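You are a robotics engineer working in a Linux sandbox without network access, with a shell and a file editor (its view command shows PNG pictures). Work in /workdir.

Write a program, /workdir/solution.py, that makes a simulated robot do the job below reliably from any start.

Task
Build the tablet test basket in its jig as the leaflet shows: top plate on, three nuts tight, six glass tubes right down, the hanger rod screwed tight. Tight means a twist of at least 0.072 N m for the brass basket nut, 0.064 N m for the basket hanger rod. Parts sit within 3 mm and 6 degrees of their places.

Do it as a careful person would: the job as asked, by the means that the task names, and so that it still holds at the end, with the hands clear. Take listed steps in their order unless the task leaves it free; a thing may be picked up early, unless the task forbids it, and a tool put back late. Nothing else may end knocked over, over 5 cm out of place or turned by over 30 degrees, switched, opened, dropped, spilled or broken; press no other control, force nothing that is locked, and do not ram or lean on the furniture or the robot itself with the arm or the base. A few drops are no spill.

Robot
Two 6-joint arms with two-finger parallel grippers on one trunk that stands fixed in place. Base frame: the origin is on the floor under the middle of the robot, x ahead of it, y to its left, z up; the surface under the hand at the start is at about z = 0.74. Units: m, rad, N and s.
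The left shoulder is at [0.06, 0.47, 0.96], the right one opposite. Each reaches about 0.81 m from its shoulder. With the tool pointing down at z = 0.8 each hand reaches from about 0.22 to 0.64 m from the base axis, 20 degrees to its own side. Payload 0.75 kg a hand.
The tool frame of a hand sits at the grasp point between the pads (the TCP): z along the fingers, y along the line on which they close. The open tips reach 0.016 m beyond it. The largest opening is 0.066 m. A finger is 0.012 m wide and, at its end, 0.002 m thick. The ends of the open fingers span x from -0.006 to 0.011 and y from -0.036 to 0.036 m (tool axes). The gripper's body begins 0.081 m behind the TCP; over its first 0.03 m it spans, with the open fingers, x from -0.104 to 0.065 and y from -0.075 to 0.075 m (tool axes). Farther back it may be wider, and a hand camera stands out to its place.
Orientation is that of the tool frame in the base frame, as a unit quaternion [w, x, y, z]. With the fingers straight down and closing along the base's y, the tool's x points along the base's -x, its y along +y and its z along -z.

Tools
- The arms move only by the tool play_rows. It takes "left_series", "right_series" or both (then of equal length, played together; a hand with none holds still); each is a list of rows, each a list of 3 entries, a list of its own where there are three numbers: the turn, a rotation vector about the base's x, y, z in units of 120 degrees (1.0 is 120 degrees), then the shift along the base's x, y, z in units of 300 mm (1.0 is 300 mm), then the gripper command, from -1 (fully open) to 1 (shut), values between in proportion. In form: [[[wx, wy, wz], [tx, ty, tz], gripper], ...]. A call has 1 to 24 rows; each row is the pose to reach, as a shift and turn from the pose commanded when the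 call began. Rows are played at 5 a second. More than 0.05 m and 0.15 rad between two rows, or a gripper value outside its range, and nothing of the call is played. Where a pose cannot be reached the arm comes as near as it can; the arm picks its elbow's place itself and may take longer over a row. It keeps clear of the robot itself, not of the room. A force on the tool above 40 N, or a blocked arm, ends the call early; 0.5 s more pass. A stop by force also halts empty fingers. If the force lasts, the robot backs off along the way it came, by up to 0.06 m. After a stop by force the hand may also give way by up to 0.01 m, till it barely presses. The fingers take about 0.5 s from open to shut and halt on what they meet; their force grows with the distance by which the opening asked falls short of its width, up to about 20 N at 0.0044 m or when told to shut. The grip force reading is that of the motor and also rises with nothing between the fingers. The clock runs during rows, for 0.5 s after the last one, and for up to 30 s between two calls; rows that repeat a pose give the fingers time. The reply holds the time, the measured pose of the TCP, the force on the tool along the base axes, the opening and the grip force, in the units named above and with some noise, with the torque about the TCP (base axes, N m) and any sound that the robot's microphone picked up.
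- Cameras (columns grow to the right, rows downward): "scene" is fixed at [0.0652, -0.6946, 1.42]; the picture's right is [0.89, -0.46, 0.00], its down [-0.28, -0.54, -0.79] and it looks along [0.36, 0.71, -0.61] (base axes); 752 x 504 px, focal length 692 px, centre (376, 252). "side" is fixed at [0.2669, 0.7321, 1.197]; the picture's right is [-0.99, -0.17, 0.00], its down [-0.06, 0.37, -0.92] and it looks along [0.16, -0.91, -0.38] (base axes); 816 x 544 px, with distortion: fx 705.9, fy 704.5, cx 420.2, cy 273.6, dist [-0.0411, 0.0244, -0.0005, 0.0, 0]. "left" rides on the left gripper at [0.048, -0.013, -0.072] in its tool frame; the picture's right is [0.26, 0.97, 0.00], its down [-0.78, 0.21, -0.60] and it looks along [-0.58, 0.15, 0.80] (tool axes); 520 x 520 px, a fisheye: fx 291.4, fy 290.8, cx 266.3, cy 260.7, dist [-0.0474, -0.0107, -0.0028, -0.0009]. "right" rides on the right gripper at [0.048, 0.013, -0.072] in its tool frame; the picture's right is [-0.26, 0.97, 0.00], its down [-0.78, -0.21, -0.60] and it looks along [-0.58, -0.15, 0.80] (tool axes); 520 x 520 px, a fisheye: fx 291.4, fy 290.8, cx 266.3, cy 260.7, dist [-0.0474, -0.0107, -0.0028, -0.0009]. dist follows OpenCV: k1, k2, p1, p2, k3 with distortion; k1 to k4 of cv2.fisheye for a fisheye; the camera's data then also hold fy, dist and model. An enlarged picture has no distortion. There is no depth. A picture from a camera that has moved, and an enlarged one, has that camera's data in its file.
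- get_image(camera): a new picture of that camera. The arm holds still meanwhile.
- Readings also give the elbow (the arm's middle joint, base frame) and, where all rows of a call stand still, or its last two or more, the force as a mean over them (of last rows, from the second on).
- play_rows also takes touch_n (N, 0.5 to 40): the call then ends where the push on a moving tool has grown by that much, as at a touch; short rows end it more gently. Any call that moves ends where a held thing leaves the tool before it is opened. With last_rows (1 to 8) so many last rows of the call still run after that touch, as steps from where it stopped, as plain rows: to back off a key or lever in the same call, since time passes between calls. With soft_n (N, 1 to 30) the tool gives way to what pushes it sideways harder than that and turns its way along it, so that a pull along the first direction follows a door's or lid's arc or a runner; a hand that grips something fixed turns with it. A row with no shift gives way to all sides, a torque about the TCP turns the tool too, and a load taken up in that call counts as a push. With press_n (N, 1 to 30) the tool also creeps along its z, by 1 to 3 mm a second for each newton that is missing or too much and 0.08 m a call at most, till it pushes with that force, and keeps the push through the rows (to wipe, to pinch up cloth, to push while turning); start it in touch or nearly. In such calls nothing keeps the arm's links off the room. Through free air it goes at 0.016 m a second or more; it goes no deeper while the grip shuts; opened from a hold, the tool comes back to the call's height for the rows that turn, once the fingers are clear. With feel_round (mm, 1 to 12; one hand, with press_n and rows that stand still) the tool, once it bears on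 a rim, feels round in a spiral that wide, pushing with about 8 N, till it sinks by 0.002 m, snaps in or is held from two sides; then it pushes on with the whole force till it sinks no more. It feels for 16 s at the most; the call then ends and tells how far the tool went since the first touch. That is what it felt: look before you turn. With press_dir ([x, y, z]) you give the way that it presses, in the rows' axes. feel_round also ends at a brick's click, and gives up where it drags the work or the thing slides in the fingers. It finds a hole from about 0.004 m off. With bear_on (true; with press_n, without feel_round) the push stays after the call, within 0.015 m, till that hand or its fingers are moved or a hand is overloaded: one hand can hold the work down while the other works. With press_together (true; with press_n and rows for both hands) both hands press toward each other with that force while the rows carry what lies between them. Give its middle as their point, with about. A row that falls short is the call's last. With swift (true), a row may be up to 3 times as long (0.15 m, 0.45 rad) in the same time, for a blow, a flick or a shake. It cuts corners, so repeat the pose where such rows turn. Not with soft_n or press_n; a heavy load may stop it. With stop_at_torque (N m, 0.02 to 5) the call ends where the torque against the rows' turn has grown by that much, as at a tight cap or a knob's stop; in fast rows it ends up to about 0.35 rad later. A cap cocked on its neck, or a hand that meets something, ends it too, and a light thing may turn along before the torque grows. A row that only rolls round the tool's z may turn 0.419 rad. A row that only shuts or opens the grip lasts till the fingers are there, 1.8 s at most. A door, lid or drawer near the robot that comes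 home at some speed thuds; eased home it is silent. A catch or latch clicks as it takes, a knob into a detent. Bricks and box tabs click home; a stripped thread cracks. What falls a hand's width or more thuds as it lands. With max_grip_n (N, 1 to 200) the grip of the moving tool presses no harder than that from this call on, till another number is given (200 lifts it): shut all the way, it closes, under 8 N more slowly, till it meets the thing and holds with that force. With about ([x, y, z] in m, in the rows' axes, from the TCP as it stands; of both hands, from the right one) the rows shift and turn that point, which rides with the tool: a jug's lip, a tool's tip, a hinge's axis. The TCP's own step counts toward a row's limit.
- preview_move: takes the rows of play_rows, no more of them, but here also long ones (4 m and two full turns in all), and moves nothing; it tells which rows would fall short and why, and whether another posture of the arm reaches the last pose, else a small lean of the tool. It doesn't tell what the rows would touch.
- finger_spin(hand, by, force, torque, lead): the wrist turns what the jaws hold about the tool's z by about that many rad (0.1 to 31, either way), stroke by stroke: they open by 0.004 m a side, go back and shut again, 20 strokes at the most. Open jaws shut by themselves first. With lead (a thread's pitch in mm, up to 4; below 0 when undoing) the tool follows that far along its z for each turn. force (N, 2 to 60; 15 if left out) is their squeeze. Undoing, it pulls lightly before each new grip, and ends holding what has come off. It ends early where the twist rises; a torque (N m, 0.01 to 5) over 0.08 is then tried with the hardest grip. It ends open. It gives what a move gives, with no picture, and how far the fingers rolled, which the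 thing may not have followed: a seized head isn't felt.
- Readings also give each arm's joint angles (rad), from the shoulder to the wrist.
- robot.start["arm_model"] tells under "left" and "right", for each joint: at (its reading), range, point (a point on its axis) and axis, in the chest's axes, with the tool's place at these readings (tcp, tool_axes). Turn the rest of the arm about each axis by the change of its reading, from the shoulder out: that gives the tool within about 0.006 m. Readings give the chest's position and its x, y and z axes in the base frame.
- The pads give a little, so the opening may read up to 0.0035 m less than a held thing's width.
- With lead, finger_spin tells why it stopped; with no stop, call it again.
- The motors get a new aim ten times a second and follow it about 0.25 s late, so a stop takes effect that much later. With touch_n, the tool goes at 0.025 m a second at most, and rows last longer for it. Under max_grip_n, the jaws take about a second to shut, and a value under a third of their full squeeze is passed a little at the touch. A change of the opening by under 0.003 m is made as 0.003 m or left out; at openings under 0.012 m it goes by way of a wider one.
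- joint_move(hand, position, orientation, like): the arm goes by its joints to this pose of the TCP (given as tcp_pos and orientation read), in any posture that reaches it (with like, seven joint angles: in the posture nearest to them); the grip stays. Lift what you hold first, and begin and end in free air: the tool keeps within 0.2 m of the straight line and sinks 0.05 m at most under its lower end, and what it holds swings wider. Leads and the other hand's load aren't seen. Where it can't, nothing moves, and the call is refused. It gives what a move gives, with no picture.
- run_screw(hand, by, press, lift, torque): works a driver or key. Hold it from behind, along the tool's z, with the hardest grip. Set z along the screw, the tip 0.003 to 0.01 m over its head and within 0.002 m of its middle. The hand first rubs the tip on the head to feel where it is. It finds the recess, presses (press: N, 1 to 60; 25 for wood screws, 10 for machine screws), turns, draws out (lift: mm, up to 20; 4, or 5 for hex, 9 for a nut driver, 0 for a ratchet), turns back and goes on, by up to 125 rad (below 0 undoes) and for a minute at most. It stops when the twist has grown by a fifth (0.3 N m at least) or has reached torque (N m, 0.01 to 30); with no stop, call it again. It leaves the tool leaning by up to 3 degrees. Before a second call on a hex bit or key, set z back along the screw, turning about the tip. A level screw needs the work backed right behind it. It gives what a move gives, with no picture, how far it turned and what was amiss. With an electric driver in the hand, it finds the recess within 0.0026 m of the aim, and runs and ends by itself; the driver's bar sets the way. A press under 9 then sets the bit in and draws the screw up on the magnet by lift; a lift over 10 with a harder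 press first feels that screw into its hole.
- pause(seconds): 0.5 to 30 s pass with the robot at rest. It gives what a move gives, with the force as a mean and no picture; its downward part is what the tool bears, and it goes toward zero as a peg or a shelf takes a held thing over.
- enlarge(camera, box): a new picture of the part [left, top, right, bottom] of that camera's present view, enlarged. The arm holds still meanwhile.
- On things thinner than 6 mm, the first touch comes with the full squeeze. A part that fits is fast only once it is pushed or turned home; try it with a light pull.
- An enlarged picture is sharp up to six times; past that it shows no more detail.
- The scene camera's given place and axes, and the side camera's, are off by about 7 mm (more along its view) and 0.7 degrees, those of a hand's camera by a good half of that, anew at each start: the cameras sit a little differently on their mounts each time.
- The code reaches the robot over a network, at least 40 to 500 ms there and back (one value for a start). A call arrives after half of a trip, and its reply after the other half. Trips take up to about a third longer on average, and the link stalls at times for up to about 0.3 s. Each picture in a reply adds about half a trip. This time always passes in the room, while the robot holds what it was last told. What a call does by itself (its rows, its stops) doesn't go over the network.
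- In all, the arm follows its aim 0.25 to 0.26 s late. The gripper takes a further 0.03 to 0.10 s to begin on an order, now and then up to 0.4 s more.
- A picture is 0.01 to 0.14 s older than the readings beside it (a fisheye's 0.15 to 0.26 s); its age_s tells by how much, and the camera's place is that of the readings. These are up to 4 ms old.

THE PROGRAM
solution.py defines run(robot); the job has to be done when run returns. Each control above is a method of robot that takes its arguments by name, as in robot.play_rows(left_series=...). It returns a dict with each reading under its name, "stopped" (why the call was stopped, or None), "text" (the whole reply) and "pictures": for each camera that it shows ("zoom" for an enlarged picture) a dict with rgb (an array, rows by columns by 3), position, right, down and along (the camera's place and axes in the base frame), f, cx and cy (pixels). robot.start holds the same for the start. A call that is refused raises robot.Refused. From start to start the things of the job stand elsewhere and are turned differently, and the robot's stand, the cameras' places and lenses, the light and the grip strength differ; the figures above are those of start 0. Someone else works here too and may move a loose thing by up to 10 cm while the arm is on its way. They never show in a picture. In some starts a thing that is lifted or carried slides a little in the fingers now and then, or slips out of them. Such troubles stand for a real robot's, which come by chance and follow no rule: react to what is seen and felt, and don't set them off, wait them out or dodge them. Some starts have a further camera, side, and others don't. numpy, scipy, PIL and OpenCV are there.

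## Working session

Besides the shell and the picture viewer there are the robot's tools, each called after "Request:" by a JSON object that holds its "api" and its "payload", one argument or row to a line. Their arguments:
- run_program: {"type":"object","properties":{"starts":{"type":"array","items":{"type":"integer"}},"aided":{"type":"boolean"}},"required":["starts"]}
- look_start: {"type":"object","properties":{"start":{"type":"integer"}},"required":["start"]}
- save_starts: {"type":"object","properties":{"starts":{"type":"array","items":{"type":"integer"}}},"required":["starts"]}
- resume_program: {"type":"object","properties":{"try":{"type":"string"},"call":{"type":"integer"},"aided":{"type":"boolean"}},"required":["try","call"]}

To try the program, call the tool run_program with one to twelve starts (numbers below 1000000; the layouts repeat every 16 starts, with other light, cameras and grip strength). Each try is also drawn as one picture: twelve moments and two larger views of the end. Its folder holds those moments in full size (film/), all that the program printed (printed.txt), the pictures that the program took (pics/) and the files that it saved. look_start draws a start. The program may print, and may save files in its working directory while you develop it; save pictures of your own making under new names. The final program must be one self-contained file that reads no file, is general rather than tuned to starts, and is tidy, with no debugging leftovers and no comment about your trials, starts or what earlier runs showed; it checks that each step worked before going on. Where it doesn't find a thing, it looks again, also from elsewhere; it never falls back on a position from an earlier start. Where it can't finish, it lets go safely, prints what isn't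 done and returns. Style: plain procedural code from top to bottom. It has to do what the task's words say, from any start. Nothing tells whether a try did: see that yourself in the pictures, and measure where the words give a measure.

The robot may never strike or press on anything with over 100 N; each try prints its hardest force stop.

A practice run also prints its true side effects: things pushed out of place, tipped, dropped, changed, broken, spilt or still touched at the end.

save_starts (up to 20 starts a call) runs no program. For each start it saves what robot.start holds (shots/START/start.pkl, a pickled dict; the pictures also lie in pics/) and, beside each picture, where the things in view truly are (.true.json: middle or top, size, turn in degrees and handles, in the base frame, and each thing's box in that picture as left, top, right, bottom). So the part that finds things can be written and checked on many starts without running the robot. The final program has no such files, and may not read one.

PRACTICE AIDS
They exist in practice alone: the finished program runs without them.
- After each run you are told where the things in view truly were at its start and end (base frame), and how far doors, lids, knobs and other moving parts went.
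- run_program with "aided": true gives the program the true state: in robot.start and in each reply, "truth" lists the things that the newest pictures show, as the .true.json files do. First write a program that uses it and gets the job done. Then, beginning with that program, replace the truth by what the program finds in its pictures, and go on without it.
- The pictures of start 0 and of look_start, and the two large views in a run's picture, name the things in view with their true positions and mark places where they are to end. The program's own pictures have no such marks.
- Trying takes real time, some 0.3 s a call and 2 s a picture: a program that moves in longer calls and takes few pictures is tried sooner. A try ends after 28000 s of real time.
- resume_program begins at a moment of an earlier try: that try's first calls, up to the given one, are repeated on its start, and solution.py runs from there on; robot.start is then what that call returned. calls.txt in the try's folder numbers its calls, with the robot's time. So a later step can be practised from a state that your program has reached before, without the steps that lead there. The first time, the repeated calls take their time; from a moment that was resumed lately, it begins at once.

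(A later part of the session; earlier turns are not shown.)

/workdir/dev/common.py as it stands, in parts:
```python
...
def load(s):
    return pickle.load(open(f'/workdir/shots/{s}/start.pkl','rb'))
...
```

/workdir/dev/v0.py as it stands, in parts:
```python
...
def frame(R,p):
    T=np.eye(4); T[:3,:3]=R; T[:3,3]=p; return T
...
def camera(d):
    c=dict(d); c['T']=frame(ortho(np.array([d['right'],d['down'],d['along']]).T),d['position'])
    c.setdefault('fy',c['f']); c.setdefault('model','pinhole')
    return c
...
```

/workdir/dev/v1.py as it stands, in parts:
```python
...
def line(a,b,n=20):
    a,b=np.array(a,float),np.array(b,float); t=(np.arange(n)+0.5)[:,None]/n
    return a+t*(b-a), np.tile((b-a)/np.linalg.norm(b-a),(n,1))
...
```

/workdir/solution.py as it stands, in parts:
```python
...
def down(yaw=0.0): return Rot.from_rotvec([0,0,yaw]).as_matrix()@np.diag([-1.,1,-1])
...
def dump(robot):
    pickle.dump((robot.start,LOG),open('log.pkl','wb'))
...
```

```bash
mkdir -p /workdir/src; cd /workdir/src; cat > a_head.py <<'EOF'
"""Build the tablet test basket in its jig: top plate, three nuts, six tubes, hanger rod.

Poses are 4 x 4 matrices in metres. The "room" frame is level, with the table at TABLE.
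Both arms are calibrated against the jig with their own cameras, and every part is found
again right before it is taken and measured in the fingers before it is set down.
"""
import cv2
import numpy as np
from scipy.optimize import least_squares
from scipy.spatial.transform import Rotation

cv2.setNumThreads(1)

# ---------------------------------------------------------------- the robot

HANDS = ("left", "right")
SIDE = {"left": 1.0, "right": -1.0}
UPPER_ARM = np.array([0.05955, 0.0, 0.3])
FOREARM = 0.3
HAND_LENGTH = 0.19974
JOINT_LOW = np.array([-3.0, -1.75, 0.5, -2.9, 0.25, -2.95])
JOINT_HIGH = np.array([3.0, 1.17, 3.0, 2.9, 2.15, 2.95])
TIP = 0.016
FULL_OPENING = 0.066
UP = np.array([0.0, 0.0, 1.0])


# ---------------------------------------------------------------- geometry

def rot(vector):
    return cv2.Rodrigues(np.asarray(vector, float))[0]


def rot_y(angle):
    c, s = np.cos(angle), np.sin(angle)
    return np.array([[c, 0, s], [0, 1, 0], [-s, 0, c]])


def rot_z(angle):
    c, s = np.cos(angle), np.sin(angle)
    return np.array([[c, -s, 0], [s, c, 0], [0, 0, 1]])


def rotvec(matrix):
    return Rotation.from_matrix(matrix[:3, :3]).as_rotvec()


def pose(turn=None, place=(0, 0, 0)):
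    result = np.eye(4)
    result[:3, 3] = place
    if turn is not None:
        result[:3, :3] = turn
    return result


def shift(x=0.0, y=0.0, z=0.0):
    return pose(None, (x, y, z))


def nudge(six):
    return pose(rot(six[:3]), six[3:6])


def inverse(frame):
    return pose(frame[:3, :3].T, -frame[:3, :3].T @ frame[:3, 3])


def apply(frame, points):
    return np.asarray(points) @ frame[:3, :3].T + frame[:3, 3]


def length(vector):
    return float(np.linalg.norm(vector))


def unit(vector):
    return vector / (np.linalg.norm(vector, axis=-1, keepdims=True) + 1e-12)


def heading(vector):
    return float(np.arctan2(vector[1], vector[0]))


def wrap(angle, period=2 * np.pi):
    return (angle + period / 2) % period - period / 2


def swing(a, b):
    """The smallest rotation that takes direction a to direction b."""
    axis = np.cross(unit(a), unit(b))
    return rot(unit(axis) * np.arctan2(length(axis), unit(a) @ unit(b)))


def aim(yaw, tilt=0.0):
    """Fingers down, then leaning by tilt so that they point toward yaw, away from the camera."""
    return rot_z(yaw) @ rot_y(-tilt) @ np.diag([-1.0, 1.0, -1.0])


def between(a, b, share):
    turn = rot(rotvec(b[:3, :3] @ a[:3, :3].T) * share)
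    return pose(turn @ a[:3, :3], a[:3, 3] + (b[:3, 3] - a[:3, 3]) * share)


# ---------------------------------------------------------------- kinematics

def shoulder(hand):
    return np.array([0.06, 0.47 * SIDE[hand], 0.96])


def forward(hand, q):
    turn = rot_z(q[0]) @ rot_y(q[1])
    elbow = shoulder(hand) + turn @ UPPER_ARM
    turn = turn @ rot_y(q[2])
    wrist = elbow + FOREARM * turn[:, 2]
    turn = turn @ rot_z(q[3]) @ rot_y(q[4]) @ rot_z(q[5])
    return pose(turn, wrist + HAND_LENGTH * turn[:, 2])


def backward(hand, tool):
    """Joint angles with the elbow up; a pose beyond reach gives the straight arm."""
    wrist = tool[:3, 3] - HAND_LENGTH * tool[:3, 2] - shoulder(hand)
    upper, crook = length(UPPER_ARM), np.arctan2(UPPER_ARM[0], UPPER_ARM[2])
    bend = np.arccos(np.clip((wrist @ wrist - upper ** 2 - FOREARM ** 2) / (2 * upper * FOREARM), -1, 1))
    lean = np.arctan2(length(wrist[:2]), wrist[2]) - np.arctan2(FOREARM * np.sin(bend), upper + FOREARM * np.cos(bend))
    rest = (rot_z(heading(wrist)) @ rot_y(lean + bend)).T @ tool[:3, :3]
    return np.array([heading(wrist), lean - crook, bend + crook, np.arctan2(rest[1, 2], rest[0, 2]),
                     np.arccos(np.clip(rest[2, 2], -1, 1)), np.arctan2(rest[2, 1], -rest[2, 0])])

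EOF
cat > /workdir/dev/ex1.py <<'EOF'
import pickle,time
LOG=[]
def read_pose(r,h):
    w,x,y,z=r[h+'_orientation']; return pose(Rotation.from_quat([x,y,z,w]).as_matrix(),r[h+'_tcp_pos'])
def lag(q,way):
    fore=FOREARM*np.sin(q[1]+q[2]); tool=(rot_y(q[1]+q[2])@rot_z(q[3])@rot_y(q[4]))
    out=fore+0.07*tool[0,2]; load=1.6*(rot_y(q[1])@UPPER_ARM)[0]+out
    pull=np.cross(UP,tool[:,2])
    sag=np.array([0,7.5+27*load,26*out,12*pull@rot_y(q[1]+q[2])[:,2],20*pull@tool[:,1],0])
    drag=np.array([3.3,3.5+27*load,9.5,3.5,5,4.5])
    return (sag-way*drag)/1000
def play(robot,A,cmds,tag,hold=1,g=-1.0):
    h=A['hand']; Ts=[]; last=A['cq']
    for c in cmds:
        a,b=forward(h,last),forward(h,c)
        n=int(max(1,np.ceil(length(b[:3,3]-a[:3,3])/0.042),np.ceil(length(rotvec(b@inverse(a)))/0.125)))
        Ts+=[(last+(c-last)*(i+1)/n) for i in range(n)]; last=c
    Ts+=[last]*hold
    for k in range(0,len(Ts),24):
        T0=A['cmd']; rows=[]
        for c in Ts[k:k+24]:
            T=forward(h,c); rows.append([(rotvec(T@inverse(T0))/np.radians(120)).tolist(),((T[:3,3]-T0[:3,3])/0.3).tolist(),g])
        r=robot.play_rows(**{h+'_series':rows}); A['cmd']=T; A['cq']=c
        if r['stopped'] or 'reach' in r['text']: print(r['text'][:300])
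    note(A,r,tag)
def note(A,r,tag):
    h=A['hand']; A['T']=read_pose(r,h); A['q']=backward(h,A['T'])
    LOG.append((tag,r['time'],A['cq'].copy(),A['q'].copy(),A['goal'].copy(),A['way'].copy(),r[h+'_joint angles'],r[h+'_wrist_force'],r[h+'_torque']))
def follow(robot,A,qs,tag,hold=1):
    cmds=[]; last=A['q']; way=A['way'].copy(); moved=np.zeros(6,bool); c=A['cq']
    for q in qs:
        d=q-last; now=np.abs(d)>0.0007; way=np.where(now,np.sign(d),way); moved|=now; last=np.where(now,q,last)
        c=np.where(moved,q-lag(q,way)-np.where(way>0,A['trim'][0],A['trim'][1]),c); cmds.append(c)
    A['way']=way; A['goal']=qs[-1]
    play(robot,A,cmds,tag,hold)
    seen=A['q']-A['cq']-lag(A['q'],way)
    for k,s in enumerate((1,-1)): A['trim'][k]=np.where(moved&(way==s),0.3*A['trim'][k]+0.7*seen,A['trim'][k])
def run(robot):
    rng=np.random.default_rng(int(abs(robot.start['left_tcp_pos'][0])*1e5))
    h='left'
    for k in HANDS:
        T=pose(aim(0),(0.30,0.42*SIDE[k],1.03)); x,y,z,w=Rotation.from_matrix(T[:3,:3]).as_quat()
        r=robot.joint_move(hand=k,position=T[:3,3].tolist(),orientation=[w,x,y,z])
    T=pose(aim(0),(0.30,0.42,1.03))
    A={'hand':h,'cmd':T,'cq':backward(h,T),'way':np.zeros(6),'trim':np.zeros((2,6)),'goal':backward(h,T)}; note(A,r,'start')
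    for n in range(16):
        while True:
            p=np.array([rng.uniform(0.25,0.52),rng.uniform(-0.1,0.3),0.94]); az=heading(p-shoulder(h))
            T=pose(aim(az+rng.uniform(-0.7,0.7),rng.choice([0,0.3,0.6])),p); q=backward(h,T)
            if (q>JOINT_LOW).all() and (q<JOINT_HIGH).all() and (n%2 or q[2]<0.9): break
        m=int(np.abs(q-A['q']).max()/0.1)+2; q0=A['q']
        follow(robot,A,[q0+(q-q0)*(i+1)/m for i in range(m)],'move',hold=n%3)
        for k in range(3): follow(robot,A,[q],'fix%d'%k,hold=n%3)
        for k in range(2):
            qs=[backward(h,shift(z=-0.015*k-0.005*(i+1))@T) for i in range(3)]
            follow(robot,A,qs,'down%d'%k,hold=n%3)
        if n%4<2: note(A,robot.pause(seconds=3),'pause')
        else:
            play(robot,A,[A['q']-lag(A['q'],0)],'centre',hold=0); note(A,robot.pause(seconds=3),'pausec')
        qs=[backward(h,shift(z=-0.03+0.005*(i+1))@T) for i in range(3)]
        follow(robot,A,qs,'up',hold=n%3)
    pickle.dump(LOG,open('log.pkl','wb'))
EOF
cat a_head.py ../dev/ex1.py > ../solution.py; cd ..; python - <<'EOF'
exec(open('solution.py').read())
q=np.array([-0.7,0.5,1.1,0.3,1.2,-0.5]); print(backward('left',forward('left',q)), lag(q,np.ones(6)),lag(q,-np.ones(6)))
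EOF
```

```text
[-0.7  0.5  1.1  0.3  1.2 -0.5] [-0.0033      0.004      -0.00109144 -0.00680383  0.00137622 -0.0045    ] [0.0033     0.04540592 0.01790856 0.00019617 0.01137622 0.0045    ]
```

Request:
{"api": "run_program", "payload": {
  "starts": [0,1,4,5]
}}

```text
start 0: the program ran to its end; ended at 223 s after 138 calls; force stops 0; side effects: none; picture: runs/008_start0/film.png
truly, at the start (base frame, m): basket top plate middle [0.372, 0.099, 0.752], turned -99.0 degrees; glass basket tube middle [0.297, -0.075, 0.779], turned -32.0 degrees; glass basket tube middle [0.328, -0.172, 0.779], turned 83.0 degrees; glass basket tube middle [0.548, -0.341, 0.779], turned 119.0 degrees; glass basket tube middle [0.419, -0.103, 0.779], turned -3.0 degrees; glass basket tube middle [0.565, -0.235, 0.752], turned -91.0 degrees; glass basket tube middle [0.482, -0.277, 0.787], turned -90.0 degrees; brass basket nut middle [0.605, 0.151, 0.746], turned 25.0 degrees; brass basket nut middle [0.59, 0.212, 0.746], turned 140.0 degrees; brass basket nut middle [0.586, 0.076, 0.746], turned 34.0 degrees; basket hanger rod middle [0.544, 0.142, 0.79], turned 98.0 degrees; tube draining board middle [0.452, -0.225, 0.751], turned -90.0 degrees; basket frame middle [0.492, -0.02, 0.788], turned -90.0 degrees; hanger stand middle [0.544, 0.142, 0.753], turned -82.0 degrees
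truly, at the end (base frame, m): basket top plate middle [0.372, 0.099, 0.752], turned -99.0 degrees; glass basket tube middle [0.297, -0.075, 0.779], turned -32.0 degrees; glass basket tube middle [0.328, -0.172, 0.779], turned 83.0 degrees; glass basket tube middle [0.548, -0.341, 0.779], turned 119.0 degrees; glass basket tube middle [0.419, -0.103, 0.779], turned -3.0 degrees; glass basket tube middle [0.565, -0.235, 0.752], turned -91.0 degrees; glass basket tube middle [0.482, -0.277, 0.787], turned -90.0 degrees; brass basket nut middle [0.605, 0.151, 0.746], turned 25.0 degrees; brass basket nut middle [0.59, 0.212, 0.746], turned 140.0 degrees; brass basket nut middle [0.586, 0.076, 0.746], turned 34.0 degrees; basket hanger rod middle [0.544, 0.142, 0.79], turned 98.0 degrees; hanger stand middle [0.544, 0.142, 0.753], turned -82.0 degrees; basket frame middle [0.492, -0.02, 0.788], turned -90.0 degrees; yellow hose plug middle [0.304, 0.451, 0.747], turned 180.0 degrees; red hose plug middle [0.418, 0.455, 0.747], turned 180.0 degrees; blue hose plug middle [0.38, 0.473, 0.747], turned 180.0 degrees

start 1: the program ran to its end; ended at 227 s after 138 calls; force stops 0; side effects: none; picture: runs/008_start1/film.png
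truly, at the start (base frame, m): basket top plate middle [0.34, 0.335, 0.752], turned -119.0 degrees; glass basket tube middle [0.389, 0.038, 0.761], turned 162.0 degrees; glass basket tube middle [0.379, -0.08, 0.787], turned -104.0 degrees; glass basket tube middle [0.288, -0.067, 0.779], turned 163.0 degrees; glass basket tube middle [0.345, 0.108, 0.779], turned -164.0 degrees; glass basket tube middle [0.421, -0.081, 0.787], turned -32.0 degrees; glass basket tube middle [0.425, -0.145, 0.787], turned -104.0 degrees; brass basket nut middle [0.369, 0.505, 0.746], turned 93.0 degrees; brass basket nut middle [0.43, 0.333, 0.746], turned 9.0 degrees; brass basket nut middle [0.448, 0.298, 0.746], turned 77.0 degrees; basket hanger rod middle [0.571, 0.336, 0.79], turned 124.0 degrees; tube draining board middle [0.408, -0.087, 0.751], turned -104.0 degrees; basket frame middle [0.442, 0.13, 0.788], turned -90.0 degrees; basket leaflet middle [0.698, 0.03, 0.873], turned -97.0 degrees; hanger stand middle [0.571, 0.336, 0.753], turned -56.0 degrees; red hose plug middle [0.368, 0.605, 0.747], turned 180.0 degrees
truly, at the end (base frame, m): basket top plate middle [0.34, 0.335, 0.752], turned -119.0 degrees; glass basket tube middle [0.389, 0.038, 0.761], turned 162.0 degrees; glass basket tube middle [0.379, -0.08, 0.787], turned -104.0 degrees; glass basket tube middle [0.288, -0.067, 0.779], turned 163.0 degrees; glass basket tube middle [0.345, 0.108, 0.779], turned -164.0 degrees; glass basket tube middle [0.421, -0.081, 0.787], turned -32.0 degrees; glass basket tube middle [0.425, -0.145, 0.787], turned -104.0 degrees; brass basket nut middle [0.369, 0.505, 0.746], turned 93.0 degrees; brass basket nut middle [0.43, 0.333, 0.746], turned 9.0 degrees;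 brass basket nut middle [0.448, 0.298, 0.746], turned 77.0 degrees; basket hanger rod middle [0.571, 0.336, 0.79], turned 124.0 degrees; basket frame middle [0.442, 0.13, 0.788], turned -90.0 degrees; tube draining board middle [0.408, -0.087, 0.751], turned -104.0 degrees; basket leaflet middle [0.698, 0.03, 0.873], turned -97.0 degrees; hanger stand middle [0.571, 0.336, 0.753], turned -56.0 degrees

start 4: the program ran to its end; ended at 234 s after 138 calls; force stops 0; side effects: none; picture: runs/008_start4/film.png
truly, at the start (base frame, m): basket top plate middle [0.363, 0.247, 0.752], turned -103.0 degrees; glass basket tube middle [0.269, 0.062, 0.779], turned -41.0 degrees; glass basket tube middle [0.332, -0.126, 0.787], turned -106.0 degrees; glass basket tube middle [0.297, -0.173, 0.787], turned 42.0 degrees; glass basket tube middle [0.491, -0.007, 0.779], turned -133.0 degrees; glass basket tube middle [0.467, -0.152, 0.752], turned 74.0 degrees; glass basket tube middle [0.376, -0.192, 0.787], turned -106.0 degrees; brass basket nut middle [0.479, 0.348, 0.746], turned 77.0 degrees; brass basket nut middle [0.571, 0.321, 0.746], turned -50.0 degrees; brass basket nut middle [0.494, 0.187, 0.746], turned -110.0 degrees; basket hanger rod middle [0.49, 0.241, 0.79], turned 88.0 degrees; tube draining board middle [0.361, -0.134, 0.751], turned -106.0 degrees; basket frame middle [0.442, 0.08, 0.788], turned -90.0 degrees; hanger stand middle [0.49, 0.241, 0.753], turned -92.0 degrees; basket leaflet middle [0.673, -0.023, 0.873], turned -97.0 degrees; red hose plug middle [0.368, 0.555, 0.747], turned 180.0 degrees
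truly, at the end (base frame, m): basket top plate middle [0.363, 0.247, 0.752], turned -103.0 degrees; glass basket tube middle [0.269, 0.062, 0.779], turned -41.0 degrees; glass basket tube middle [0.332, -0.126, 0.787], turned -106.0 degrees; glass basket tube middle [0.297, -0.173, 0.787], turned 42.0 degrees; glass basket tube middle [0.491, -0.007, 0.779], turned -133.0 degrees; glass basket tube middle [0.467, -0.152, 0.752], turned 74.0 degrees; glass basket tube middle [0.376, -0.192, 0.787], turned -106.0 degrees; brass basket nut middle [0.479, 0.348, 0.746], turned 77.0 degrees; brass basket nut middle [0.571, 0.321, 0.746], turned -50.0 degrees; brass basket nut middle [0.494, 0.187, 0.746], turned -110.0 degrees; basket hanger rod middle [0.49, 0.241, 0.79], turned 88.0 degrees; hanger stand middle [0.49, 0.241, 0.753], turned -92.0 degrees; basket frame middle [0.442, 0.08, 0.788], turned -90.0 degrees; basket leaflet middle [0.673, -0.023, 0.873], turned -97.0 degrees; tube draining board middle [0.361, -0.134, 0.751], turned -106.0 degrees; red hose plug middle [0.368, 0.555, 0.747], turned 180.0 degrees

start 5: the program ran to its end; ended at 234 s after 139 calls; force stops 0; side effects: none; picture: runs/008_start5/film.png
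truly, at the start (base frame, m): basket top plate middle [0.293, 0.216, 0.752], turned 9.0 degrees; glass basket tube middle [0.277, -0.105, 0.787], turned -83.0 degrees; glass basket tube middle [0.283, -0.157, 0.787], turned -83.0 degrees; glass basket tube middle [0.289, -0.209, 0.787], turned -83.0 degrees; glass basket tube middle [0.484, 0.064, 0.779], turned -36.0 degrees; glass basket tube middle [0.471, -0.144, 0.779], turned 156.0 degrees; glass basket tube middle [0.348, -0.202, 0.787], turned -83.0 degrees; brass basket nut middle [0.452, 0.419, 0.746], turned -151.0 degrees; brass basket nut middle [0.388, 0.3, 0.746], turned 9.0 degrees; brass basket nut middle [0.284, 0.11, 0.746], turned 99.0 degrees; basket hanger rod middle [0.461, 0.193, 0.79], turned 88.0 degrees; basket frame middle [0.392, 0.08, 0.788], turned -90.0 degrees; tube draining board middle [0.313, -0.154, 0.751], turned -83.0 degrees; basket leaflet middle [0.633, -0.024, 0.873], turned -88.0 degrees; hanger stand middle [0.461, 0.193, 0.753], turned -92.0 degrees; red hose plug middle [0.318, 0.555, 0.747], turned -180.0 degrees
truly, at the end (base frame, m): basket top plate middle [0.293, 0.216, 0.752], turned 9.0 degrees; glass basket tube middle [0.277, -0.105, 0.787], turned -83.0 degrees; glass basket tube middle [0.283, -0.157, 0.787], turned -83.0 degrees; glass basket tube middle [0.289, -0.209, 0.787], turned -83.0 degrees; glass basket tube middle [0.484, 0.064, 0.779], turned -36.0 degrees; glass basket tube middle [0.471, -0.144, 0.779], turned 156.0 degrees; glass basket tube middle [0.348, -0.202, 0.787], turned -83.0 degrees; brass basket nut middle [0.452, 0.419, 0.746], turned -151.0 degrees; brass basket nut middle [0.388, 0.3, 0.746], turned 9.0 degrees; brass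 basket nut middle [0.284, 0.11, 0.746], turned 99.0 degrees; basket hanger rod middle [0.461, 0.193, 0.79], turned 88.0 degrees; basket frame middle [0.392, 0.08, 0.788], turned -90.0 degrees; tube draining board middle [0.313, -0.154, 0.751], turned -83.0 degrees; hanger stand middle [0.461, 0.193, 0.753], turned -92.0 degrees; basket leaflet middle [0.633, -0.024, 0.873], turned -88.0 degrees
```

```bash
cd /workdir/dev; cat > an1.py <<'EOF'
import sys
exec(open('../src/a_head.py').read()); s=open('ex1.py').read(); exec(s[:s.index('def play')])
np.set_printoptions(precision=1,suppress=True,linewidth=200)
E={}; J={}
for s in (0,1,4,5):
    L=pickle.load(open(f'../runs/008_start{s}/log.pkl','rb')); n=-1; prev=None
    for tag,t,cq,q,goal,way,ja,F,Q in L:
        if tag=='move': n+=1
        a,b=forward('left',q),forward('left',goal if 'pause' not in tag and tag!='centre' else prev)
        e=np.r_[rot_z(-q[0])@(a[:3,3]-b[:3,3])*1e3,np.degrees(rot_z(-q[0])@rotvec(a@inverse(b)))]
        E.setdefault((tag,n%3),[]).append(e); prev=q
        if s==4 and n in(2,3,4,5): print(tag.ljust(7),e,'\tlag',(q-cq)*1e3,'\terr',(q-goal)*1e3,way.astype(int),q[2].round(2))
for k,v in sorted(E.items()): v=np.array(v); print(k,len(v),'mean',v.mean(0),'rms',np.sqrt((v**2).mean(0)),'max',abs(v).max(0))
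EOF
python an1.py
```

```text
move    [-1.1 -0.8 -3.3 -0.1  0.4  0.1] 	lag [ -3.3   2.2  26.6   2.8 -10.8  -5.3] 	err [-1.1 -2.1 15.1 -0.9 -6.8 -2.9] [ 1  1 -1 -1  1  1] 0.58
fix0    [-0.5 -0.7 -1.3 -0.1  0.4  0.1] 	lag [-3.9  8.3 15.9  3.2 -1.8 -7.2] 	err [-0.9  5.5 -6.2 -0.9  6.9 -2.8] [ 1  1 -1  1  1  1] 0.56
fix1    [ 0.1  0.8 -3.3 -0.1  0.2 -0.3] 	lag [-1.6 55.3 -1.   1.7  1.6  0.9] 	err [ 2.   3.8  3.9 -1.8 -4.1  7.3] [ 1 -1  1  1 -1  1] 0.57
fix2    [ 0.2 -0.1  5.2  0.  -0.3 -0.3] 	lag [ 0.7 54.3 -0.1  2.2  9.4  2.3] 	err [ -0.2   0.2 -17.8   0.   13.2   5.3] [-1 -1 -1  1  1 -1] 0.55
down0   [ 0.2  0.3  2.3 -0.1 -0.2  0.1] 	lag [ 1.6 53.  -7.4  1.3  6.7 -0.3] 	err [ 0.8 -1.3 -5.3 -0.9  3.9 -1. ] [-1 -1  1  1 -1 -1] 0.63
down1   [-0.8  0.2  0.7 -0.1 -0.2  0.1] 	lag [ 1.3 44.5  8.5  1.3 -2.7 -2.4] 	err [ 0.6 -8.8 14.3 -0.9 -8.2 -1.1] [-1 -1  1  1 -1  1] 0.71
centre  [-0.4  0.  -3.2  0.  -0.  -0. ] 	lag [  0.1  24.3  23.8   0.  -13.1   0.1] 	err [  0.6 -11.6  30.3  -0.9 -21.3  -1.1] [-1 -1  1  1 -1  1] 0.72
pausec  [-0.   0.1  0.3 -0.   0.   0. ] 	lag [  0.3  24.1  23.2   0.  -12.3   0.3] 	err [  0.9 -11.8  29.7  -0.9 -20.6  -0.8] [-1 -1  1  1 -1  1] 0.72
up      [-0.9 -0.  -4.  -0.1 -0.2 -0.1] 	lag [  1.4  -5.1  41.    0.7 -21.1  -0.7] 	err [  0.3 -11.8  35.6  -0.9 -26.5   1.3] [-1  1 -1  1  1  1] 0.67
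move    [ 3.1 -0.4  2.  -0.1 -0.1 -0.1] 	lag [-1.9 33.  -9.4 -0.1 11.4  2.3] 	err [  0.3   5.5 -13.4  -3.5   5.7   3.5] [ 1 -1  1 -1 -1  1] 2.06
fix0    [ 0.2  0.2  0.4 -0.1 -0.1 -0.1] 	lag [ 0.1 30.2 -5.2 -3.3  8.4  6.3] 	err [ 2.2 -1.   0.2 -4.6 -1.2  6.3] [ 1 -1  1  1 -1 -1] 2.08
fix1    [-2.3  0.3 -1.9  0.1  0.5 -0. ] 	lag [ 1.6 -1.5 -0.4 -0.5 -3.8  4.2] 	err [ 0.3  0.1  5.   1.5  3.5 -0.2] [-1  1  1  1  1 -1] 2.08
fix2    [ 4.6  0.6  3.4  0.1 -0.9  0. ] 	lag [ 2.1 -0.3 19.3  3.1  2.5  3.6] 	err [  0.7   1.3 -10.7   2.2  -6.3  -0.8] [-1  1 -1 -1 -1 -1] 2.06
down0   [-1.4 -0.3 -1.5 -0.2  0.3  0. ] 	lag [ 3.  -0.4 -2.2 -3.8  5.9  5.2] 	err [ 1.4  1.1  3.2 -6.2  1.7  4. ] [-1  1  1 -1 -1  1] 2.11
down1   [-0.4  0.2 -0.7 -0.1  0.   0.2] 	lag [ 3.7 -0.3 -1.3 -4.   3.6  2.5] 	err [ 1.2  0.4  2.1 -2.  -1.9 -1.5] [-1  1  1 -1 -1  1] 2.13
centre  [ 0.6  0.1 -0.   0.1 -0.2  0. ] 	lag [-0.7 17.5  7.9  3.1  1.4 -2.4] 	err [ 0.5  0.4  2.9  0.8 -6.3 -4. ] [-1  1  1 -1 -1  1] 2.13
pausec  [ 0.8 -0.   0.8  0.  -0.  -0.1] 	lag [-0.7 18.3  3.9  3.   4.5 -1.4] 	err [ 0.5  1.2 -1.2  0.6 -3.2 -2.9] [-1  1  1 -1 -1  1] 2.13
up      [ 2.   0.6  2.  -0.1 -0.3  0.2] 	lag [ 0.9 30.6 16.1 -2.1 -4.3  3.9] 	err [ 2.  -0.1 -6.2 -1.2  0.5 -0.4] [-1 -1 -1  1  1 -1] 2.1
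move    [-1.   0.3 -3.4  0.5  0.3  0.5] 	lag [  0.   -1.6  31.1   9.  -11.1  -8.3] 	err [ -3.3  -1.2  12.2  11.9  -6.5 -11.3] [-1  1 -1 -1  1  1] 0.72
fix0    [ 0.2 -0.9 -1.8  0.1  0.2 -0.1] 	lag [-4.2  3.8 23.4  7.6 -7.1 -5.9] 	err [-2.1  5.  -4.1  2.2  2.  -1. ] [ 1  1 -1 -1  1  1] 0.71
fix1    [-1.  -0.3 -0.6 -0.1  0.1 -0.2] 	lag [-3.2 45.3 11.1  4.4 -1.2 -1.9] 	err [ 0.3 -5.3 11.8 -2.6 -5.3  3.7] [ 1 -1  1 -1 -1  1] 0.72
fix2    [-1.   0.9  0.4 -0.2  0.   0.1] 	lag [ -0.7  -3.6  34.5  -5.6 -11.1   4.5] 	err [ 2.8 -6.   9.9 -4.3 -3.5  0.5] [ 1  1 -1  1  1 -1] 0.72
down0   [ 1.   1.5 -1.9  0.4  0.2 -0. ] 	lag [ 1.6  7.9 -5.2  1.7  6.3 -2.3] 	err [  0.6   9.8 -12.7   6.1   6.    0.8] [-1  1  1  1 -1  1] 0.75
down1   [-1.3 -0.7 -8.8 -0.2  0.7  0. ] 	lag [ 0.7 13.7  9.5  2.4 -3.  -2.7] 	err [-0.3  8.7 10.9 -2.8 -7.6 -0.2] [-1  1  1 -1 -1  1] 0.82
pause   [-0.7 -0.2 -1.   0.   0.2  0.1] 	lag [-0.1 13.4 12.9  3.8 -3.3 -5. ] 	err [-1.1  8.4 14.3 -1.4 -7.9 -2.5] [-1  1  1 -1 -1  1] 0.82
up      [ 0.1  0.6  1.3  0.1 -0.1  0.2] 	lag [-2.9 45.6 30.   2.  -8.8  1.3] 	err [ 0.4 -1.4 -1.5  2.1  1.3 -3.1] [ 1 -1 -1  1  1 -1] 0.76
move    [ 1.   0.  -0.3 -0.2  0.2  0.2] 	lag [-1.3 38.3 -1.2 -5.5  4.1  3.7] 	err [ 1.7  4.9 -7.  -5.2  4.9  1.5] [ 1 -1  1  1 -1 -1] 1.7
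fix0    [ 0.4  1.1  0.2  0.1 -0.2  0.2] 	lag [ 3.  36.2  1.7 -1.3 -0.5  0.7] 	err [ 1.6 -0.6  0.8  2.6 -3.1 -2.5] [-1 -1  1  1 -1 -1] 1.71
fix1    [ 2.4  0.   4.7 -0.  -0.4 -0.1] 	lag [ 2.9 35.2 16.7 -0.1 -1.4  0.9] 	err [  0.4  -1.5 -13.2  -1.7   8.    3.6] [-1 -1 -1 -1  1  1] 1.69
fix2    [ 0.1 -0.2  0.6 -0.   0.   0. ] 	lag [ 2.1 10.8 -0.4 -2.1  3.1  0.6] 	err [-0.4 -0.2 -1.9  0.   2.7 -0.9] [-1  1  1  1 -1 -1] 1.7
down0   [ 0.3 -0.2  4.1  0.1 -0.5 -0.1] 	lag [ 1.8  2.1 -0.1 -1.4  2.6  2. ] 	err [-0.7 -8.8 -0.1  0.6  0.3  1.1] [-1  1  1  1 -1 -1] 1.73
down1   [-0.7  0.9  1.2 -0.1 -0.   0.3] 	lag [ 0.9  0.9  1.2 -4.3  4.4  1.1] 	err [ 2.8 -3.9  1.4 -2.7  2.  -0.6] [ 1  1  1  1 -1 -1] 1.76
pause   [-0.5  0.1 -1.3  0.1  0.1 -0.1] 	lag [ 0.4  1.8  4.4 -1.9  1.3  0.8] 	err [ 2.3 -3.   4.7 -0.3 -1.1 -0.8] [ 1  1  1  1 -1 -1] 1.76
up      [ 1.2  0.3  1.4 -0.   0.   0. ] 	lag [ 3.4 38.6 12.3 -0.4  2.7  0.8] 	err [ 0.6  2.  -8.2 -0.8  6.6  0.9] [-1 -1 -1 -1  1  1] 1.72
('centre', 0) 12 mean [ 0.   0.1 -0.3  0.  -0.   0. ] rms [0.5 0.4 0.5 0.1 0.1 0.1] max [1.  1.2 1.2 0.3 0.4 0.2]
('centre', 1) 8 mean [ 0.2  0.  -0.   0.  -0.   0. ] rms [0.8 0.3 0.9 0.1 0.2 0. ] max [1.5 0.5 2.  0.1 0.5 0.1]
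('centre', 2) 12 mean [-0.   0.  -0.4  0.  -0.   0. ] rms [0.5 0.4 1.1 0.1 0.1 0.1] max [1.  0.9 3.2 0.3 0.2 0.1]
('down0', 0) 24 mean [ 0.1  0.4  1.  -0.  -0.1 -0. ] rms [0.9 1.1 2.7 0.2 0.3 0.2] max [1.7 2.8 7.5 0.3 0.7 0.4]
('down0', 1) 20 mean [ 0.3 -0.3  1.  -0.  -0.1 -0. ] rms [0.9 1.  1.9 0.2 0.3 0.2] max [1.6 1.8 3.7 0.4 0.6 0.5]
('down0', 2) 20 mean [-0.3  0.2  0.5 -0.   0.   0. ] rms [0.9 0.8 2.8 0.1 0.3 0.2] max [2.  2.3 6.3 0.2 0.7 0.4]
('down1', 0) 24 mean [-0.2  0.1 -0.  -0.  -0.  -0. ] rms [0.8 0.8 3.5 0.1 0.3 0.2] max [ 1.8  2.2 10.   0.3  1.   0.4]
('down1', 1) 20 mean [ 0.2  0.3  0.1  0.  -0.1  0. ] rms [0.7 1.  2.7 0.1 0.2 0.2] max [1.3 2.4 8.8 0.3 0.7 0.4]
('down1', 2) 20 mean [-0.2 -0.2  1.3  0.  -0.1  0. ] rms [0.6 0.9 3.2 0.1 0.3 0.2] max [1.6 2.6 9.7 0.2 0.7 0.5]
('fix0', 0) 24 mean [ 0.2 -0.   0.1  0.  -0.   0. ] rms [1.1 1.  1.8 0.1 0.3 0.2] max [2.  2.3 4.  0.3 0.7 0.5]
('fix0', 1) 20 mean [-0.1  0.  -0.2  0.1 -0.   0. ] rms [1.5 0.7 2.1 0.1 0.3 0.2] max [3.3 1.2 4.7 0.4 0.7 0.4]
('fix0', 2) 20 mean [ 0.1  0.  -0.2  0.   0.1  0. ] rms [0.6 0.8 0.9 0.1 0.3 0.1] max [1.4 1.8 1.8 0.2 0.5 0.3]
('fix1', 0) 24 mean [ 0.2  0.3  0.6  0.  -0.1  0. ] rms [1.  0.9 2.  0.1 0.3 0.1] max [2.7 1.6 4.2 0.3 0.8 0.3]
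('fix1', 1) 20 mean [-0.3 -0.2  0.1 -0.  -0.  -0.1] rms [0.9 0.6 1.4 0.1 0.2 0.2] max [2.3 1.  2.4 0.3 0.5 0.4]
('fix1', 2) 20 mean [-0.  -0.   0.1  0.   0.1  0. ] rms [1.2 0.7 2.  0.1 0.3 0.2] max [2.9 1.7 4.7 0.3 0.6 0.5]
('fix2', 0) 24 mean [ 0.1 -0.  -0.1  0.   0.   0.1] rms [1.4 0.5 2.2 0.2 0.4 0.2] max [4.6 1.6 6.  0.4 1.1 0.3]
('fix2', 1) 20 mean [-0.2  0.2 -0.5 -0.   0.   0. ] rms [0.6 0.7 1.3 0.1 0.2 0.1] max [1.4 1.4 2.  0.2 0.5 0.3]
('fix2', 2) 20 mean [-0.2 -0.2  0.7  0.  -0.  -0. ] rms [1.  0.6 2.5 0.1 0.4 0.1] max [1.9 1.2 5.5 0.3 1.3 0.3]
('move', 0) 24 mean [ 0.7 -0.  -0.8 -0.   0.  -0. ] rms [1.6 1.1 2.  0.2 0.3 0.2] max [3.8 1.7 3.8 0.5 0.7 0.3]
('move', 1) 20 mean [-0.1  0.  -1.4  0.   0.1 -0. ] rms [1.4 0.9 3.1 0.2 0.3 0.2] max [3.1 2.9 8.1 0.5 0.8 0.5]
('move', 2) 20 mean [-0.2 -0.1 -0.7 -0.   0.1  0. ] rms [1.7 0.6 2.8 0.1 0.4 0.3] max [4.3 1.2 7.4 0.3 1.1 0.7]
('pause', 0) 12 mean [-0.5 -0.1 -1.5 -0.   0.2  0. ] rms [0.5 0.2 1.6 0.1 0.2 0. ] max [0.8 0.5 2.4 0.1 0.3 0.1]
('pause', 1) 12 mean [-0.5  0.  -1.  -0.   0.1 -0. ] rms [0.5 0.3 1.3 0.1 0.2 0. ] max [1.  0.8 2.  0.1 0.3 0.1]
('pause', 2) 8 mean [-0.4  0.1 -1.   0.   0.1 -0. ] rms [0.5 0.2 1.4 0.1 0.1 0.1] max [0.8 0.6 2.6 0.1 0.2 0.1]
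('pausec', 0) 12 mean [ 0.3 -0.   0.6  0.  -0.1  0. ] rms [0.5 0.1 0.7 0.1 0.1 0.1] max [0.8 0.3 1.3 0.1 0.2 0.1]
('pausec', 1) 8 mean [ 0.3  0.   0.4 -0.  -0.1 -0. ] rms [0.3 0.2 0.4 0.1 0.1 0. ] max [0.5 0.3 0.6 0.1 0.2 0.1]
('pausec', 2) 12 mean [ 0.3 -0.   0.6  0.  -0.1 -0. ] rms [0.5 0.2 0.8 0.1 0.1 0. ] max [1.1 0.3 1.7 0.1 0.3 0.1]
('start', 2) 4 mean [ 0.8 -0.4 -5.4  0.   1.4 -0.1] rms [0.8 0.5 5.5 0.1 1.4 0.2] max [1.  0.8 5.7 0.1 1.6 0.2]
('up', 0) 24 mean [-0.  -0.4 -0.2 -0.   0.1 -0.1] rms [1.3 0.9 2.8 0.2 0.4 0.2] max [3.4 2.5 7.3 0.3 1.  0.4]
('up', 1) 20 mean [ 0.3 -0.   0.   0.   0.   0. ] rms [1.1 0.9 2.2 0.1 0.2 0.2] max [2.6 2.3 5.6 0.2 0.6 0.4]
('up', 2) 20 mean [-0.1 -0.  -0.8 -0.  -0.  -0. ] rms [1.5 0.8 2.4 0.2 0.3 0.2] max [3.4 2.1 4.5 0.4 0.8 0.5]
```

```bash
cd /workdir/dev; cat > an2.py <<'EOF'
import sys
exec(open('../src/a_head.py').read()); s=open('ex1.py').read(); exec(s[:s.index('def play')])
np.set_printoptions(precision=2,suppress=True,linewidth=200)
def jac(h,q):
    T=forward(h,q); J=np.zeros((6,6))
    for i in range(6):
        U=forward(h,q+np.eye(6)[i]*1e-6); J[:3,i]=(U[:3,3]-T[:3,3])/1e-6; J[3:,i]=rotvec(U@inverse(T))/1e-6
    return J
D=[]
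for s in (0,1,4,5):
    L=pickle.load(open(f'../runs/008_start{s}/log.pkl','rb')); n=-1
    for tag,t,cq,q,goal,way,ja,F,Q in L:
        if tag=='move': n+=1
        tau=jac('left',q).T@np.r_[F,Q]; l=(q-cq-lag(q,0))*1e3
        D.append((s,n,q[2],*tau,*l,*way,tag.startswith('pause')))
        if s==4 and n in(2,3,4): print(tag.ljust(7),'tau',tau,'\tlag',l.round(1),q[2].round(2))
D=np.array(D,float)
im=np.full((800,1500,3),255,np.uint8)
for j in range(6):
    x0,y0=(j%3)*500+250,(j//3)*400+200; sx=200/np.abs(D[:,9+j]).max(); sy=180/np.abs(D[:,3+j]).max()
    cv2.line(im,(x0-220,y0),(x0+220,y0),(0,0,0)); cv2.line(im,(x0,y0-190),(x0,y0+190),(0,0,0))
    cv2.putText(im,f'j{j} x max {200/sx:.1f} mrad, y max {180/sy:.2f}',(x0-240,y0-180),0,0.5,(0,0,0))
    for d in D: cv2.circle(im,(int(x0+d[9+j]*sx),int(y0-d[3+j]*sy)),2,(0,0,255) if d[2]<0.9 else (255,0,0),-1)
cv2.imwrite('m.png',im)
EOF
python an2.py
```

```text
move    tau [0.05 0.48 1.19 0.08 1.2  0.01] 	lag [ -3.3 -25.   18.9   2.8 -10.6  -5.3] 0.58
fix0    tau [-0.12  1.89  2.67 -0.04  2.15 -0.03] 	lag [ -3.9 -18.9   8.2   3.2  -1.6  -7.2] 0.56
fix1    tau [ 0.55  0.06 -0.81  0.22 -1.13 -0.05] 	lag [-1.6 28.1 -8.7  1.6  1.7  0.9] 0.57
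fix2    tau [-0.41  0.39 -0.53 -0.18 -0.93 -0.01] 	lag [ 0.7 27.2 -7.8  2.2  9.3  2.3] 0.55
down0   tau [-0.01 -1.44 -2.8  -0.02 -2.46  0.03] 	lag [  1.6  25.8 -15.2   1.3   6.7  -0.3] 0.63
down1   tau [ 0.23 -1.13 -2.7   0.06 -2.37  0.02] 	lag [ 1.3 17.4  0.7  1.3 -2.7 -2.4] 0.71
centre  tau [ 0.13 -1.2  -2.35  0.08 -1.89  0.05] 	lag [  0.1  -2.8  16.   -0.  -13.2   0.1] 0.72
pausec  tau [-0.26  0.3  -0.14 -0.06 -0.35  0.  ] 	lag [  0.3  -3.   15.4  -0.  -12.4   0.3] 0.72
up      tau [ 0.11  1.45  2.7   0.03  2.26 -0.01] 	lag [  1.4 -32.2  33.2   0.7 -21.2  -0.7] 0.67
move    tau [ 0.03 -0.18 -1.6   0.04 -0.88  0.04] 	lag [ -1.9  15.6 -17.   -0.4   5.5   2.3] 2.06
fix0    tau [-0.04 -0.31 -1.76 -0.01 -0.9   0.04] 	lag [  0.1  12.9 -12.7  -3.7   2.5   6.3] 2.08
fix1    tau [ 0.34 -0.34 -0.55  0.11 -0.26 -0.  ] 	lag [  1.6 -18.7  -7.9  -0.8  -9.5   4.2] 2.08
fix2    tau [-0.22  0.5   1.86 -0.07  0.99 -0.  ] 	lag [  2.1 -17.6  11.7   2.8  -3.7   3.6] 2.06
down0   tau [-0.14 -0.84 -1.05 -0.11 -0.23 -0.03] 	lag [  3.  -17.7  -9.6  -4.1   0.1   5.2] 2.11
down1   tau [-0.15 -0.98 -1.03 -0.06 -0.17 -0.01] 	lag [  3.7 -17.8  -8.4  -4.3  -2.3   2.5] 2.13
centre  tau [ 0.11  0.42  0.8   0.01  0.28 -0.03] 	lag [-0.7 -0.   0.8  2.8 -4.5 -2.4] 2.13
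pausec  tau [-0.07  0.32  0.58 -0.03  0.22 -0.01] 	lag [-0.7  0.8 -3.3  2.7 -1.4 -1.4] 2.13
up      tau [-0.04  1.04  0.96 -0.03  0.13 -0.04] 	lag [  0.9  13.2   8.8  -2.4 -10.2   3.9] 2.1
move    tau [-0.42  1.55  2.82 -0.06  2.24 -0.  ] 	lag [  0.  -28.9  22.8   8.4 -16.8  -8.3] 0.72
fix0    tau [-0.16  1.24  2.45  0.09  2.02  0.03] 	lag [ -4.2 -23.6  15.1   7.  -12.8  -5.9] 0.71
fix1    tau [ 0.22 -0.82 -2.29  0.06 -2.06  0.04] 	lag [-3.2 17.9  2.8  3.7 -7.  -1.9] 0.72
fix2    tau [-0.01  1.29  2.32  0.01  1.87  0.01] 	lag [ -0.7 -31.   26.2  -6.4 -16.9   4.5] 0.72
down0   tau [-0.3  -1.67 -1.46 -0.16 -0.64 -0.05] 	lag [  1.6 -19.5 -13.5   1.1   0.6  -2.3] 0.75
down1   tau [ 0.47 -1.67 -1.74  0.1  -0.88  0.  ] 	lag [  0.7 -13.7   1.3   1.7  -8.6  -2.7] 0.82
pause   tau [ 0.08 -0.93 -1.03  0.04 -0.53  0.01] 	lag [ -0.1 -14.1   4.7   3.1  -8.8  -5. ] 0.82
up      tau [-0.16  2.13  1.47 -0.02  0.41  0.01] 	lag [ -2.9  18.2  21.7   1.4 -14.6   1.3] 0.76
```

View /workdir/dev/m.png

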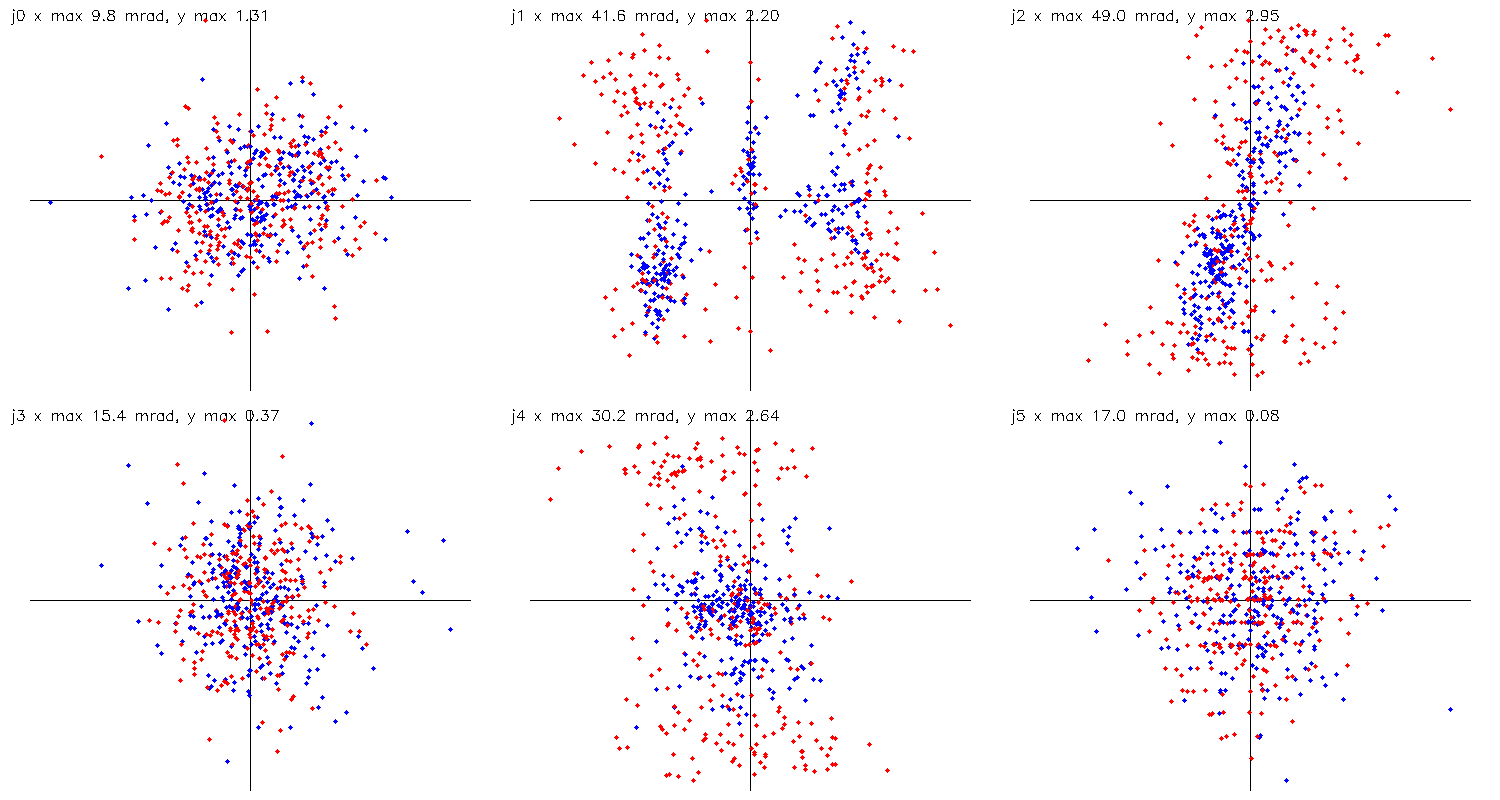

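```bash
cd /workdir/dev; python - <<'EOF'
s=open('ex1.py').read(); s=s[:s.index('    for n in range(16):')]
s+='''    for q2 in (1.3,0.7):
        q=np.array([-0.7,0.25 if q2>1 else 0.62,q2,0.1,1.3,-0.5]); q0=A['q']
        play(robot,A,[q],'move')
        sg=np.array([1,1,-1,1,1,1.])
        play(robot,A,[A['cq']+sg*0.05],'pre')
        for step,n in ((0.001,20),(0.003,14),(0.01,8)):
            for i in range(n): play(robot,A,[A['cq']+sg*step],'s%g'%step,hold=2)
        for j in range(6):
            for i in range(6): play(robot,A,[A['cq']+sg*np.eye(6)[j]*0.004],'j%d'%j,hold=2)
    pickle.dump(LOG,open('log.pkl','wb'))
'''
open('ex2.py','w').write(s)
EOF
cat ../src/a_head.py ex2.py > ../solution.py
```

```text
(no output)
```

Request:
{"api": "run_program", "payload": {
  "starts": [5]
}}

```text
start 5: the program ran to its end; ended at 192 s after 162 calls; force stops 0; side effects: none; picture: runs/009_start5/film.png
truly, at the start (base frame, m): basket top plate middle [0.293, 0.216, 0.752], turned 9.0 degrees; glass basket tube middle [0.277, -0.105, 0.787], turned -83.0 degrees; glass basket tube middle [0.283, -0.157, 0.787], turned -83.0 degrees; glass basket tube middle [0.289, -0.209, 0.787], turned -83.0 degrees; glass basket tube middle [0.484, 0.064, 0.779], turned -36.0 degrees; glass basket tube middle [0.471, -0.144, 0.779], turned 156.0 degrees; glass basket tube middle [0.348, -0.202, 0.787], turned -83.0 degrees; brass basket nut middle [0.452, 0.419, 0.746], turned -151.0 degrees; brass basket nut middle [0.388, 0.3, 0.746], turned 9.0 degrees; brass basket nut middle [0.284, 0.11, 0.746], turned 99.0 degrees; basket hanger rod middle [0.461, 0.193, 0.79], turned 88.0 degrees; basket frame middle [0.392, 0.08, 0.788], turned -90.0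 degrees; tube draining board middle [0.313, -0.154, 0.751], turned -83.0 degrees; basket leaflet middle [0.633, -0.024, 0.873], turned -88.0 degrees; hanger stand middle [0.461, 0.193, 0.753], turned -92.0 degrees; red hose plug middle [0.318, 0.555, 0.747], turned -180.0 degrees
truly, at the end (base frame, m): basket top plate middle [0.293, 0.216, 0.752], turned 9.0 degrees; glass basket tube middle [0.277, -0.105, 0.787], turned -83.0 degrees; glass basket tube middle [0.283, -0.157, 0.787], turned -83.0 degrees; glass basket tube middle [0.289, -0.209, 0.787], turned -83.0 degrees; glass basket tube middle [0.484, 0.064, 0.779], turned -36.0 degrees; glass basket tube middle [0.471, -0.144, 0.779], turned 156.0 degrees; glass basket tube middle [0.348, -0.202, 0.787], turned -83.0 degrees; brass basket nut middle [0.452, 0.419, 0.746], turned -151.0 degrees; brass basket nut middle [0.388, 0.3, 0.746], turned 9.0 degrees; brass basket nut middle [0.284, 0.11, 0.746], turned 99.0 degrees; basket hanger rod middle [0.461, 0.193, 0.79], turned 88.0 degrees; hanger stand middle [0.461, 0.193, 0.753], turned -92.0 degrees; basket leaflet middle [0.633, -0.024, 0.873], turned -88.0 degrees; basket frame middle [0.392, 0.08, 0.788], turned -90.0 degrees; tube draining board middle [0.313, -0.154, 0.751], turned -83.0 degrees
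```

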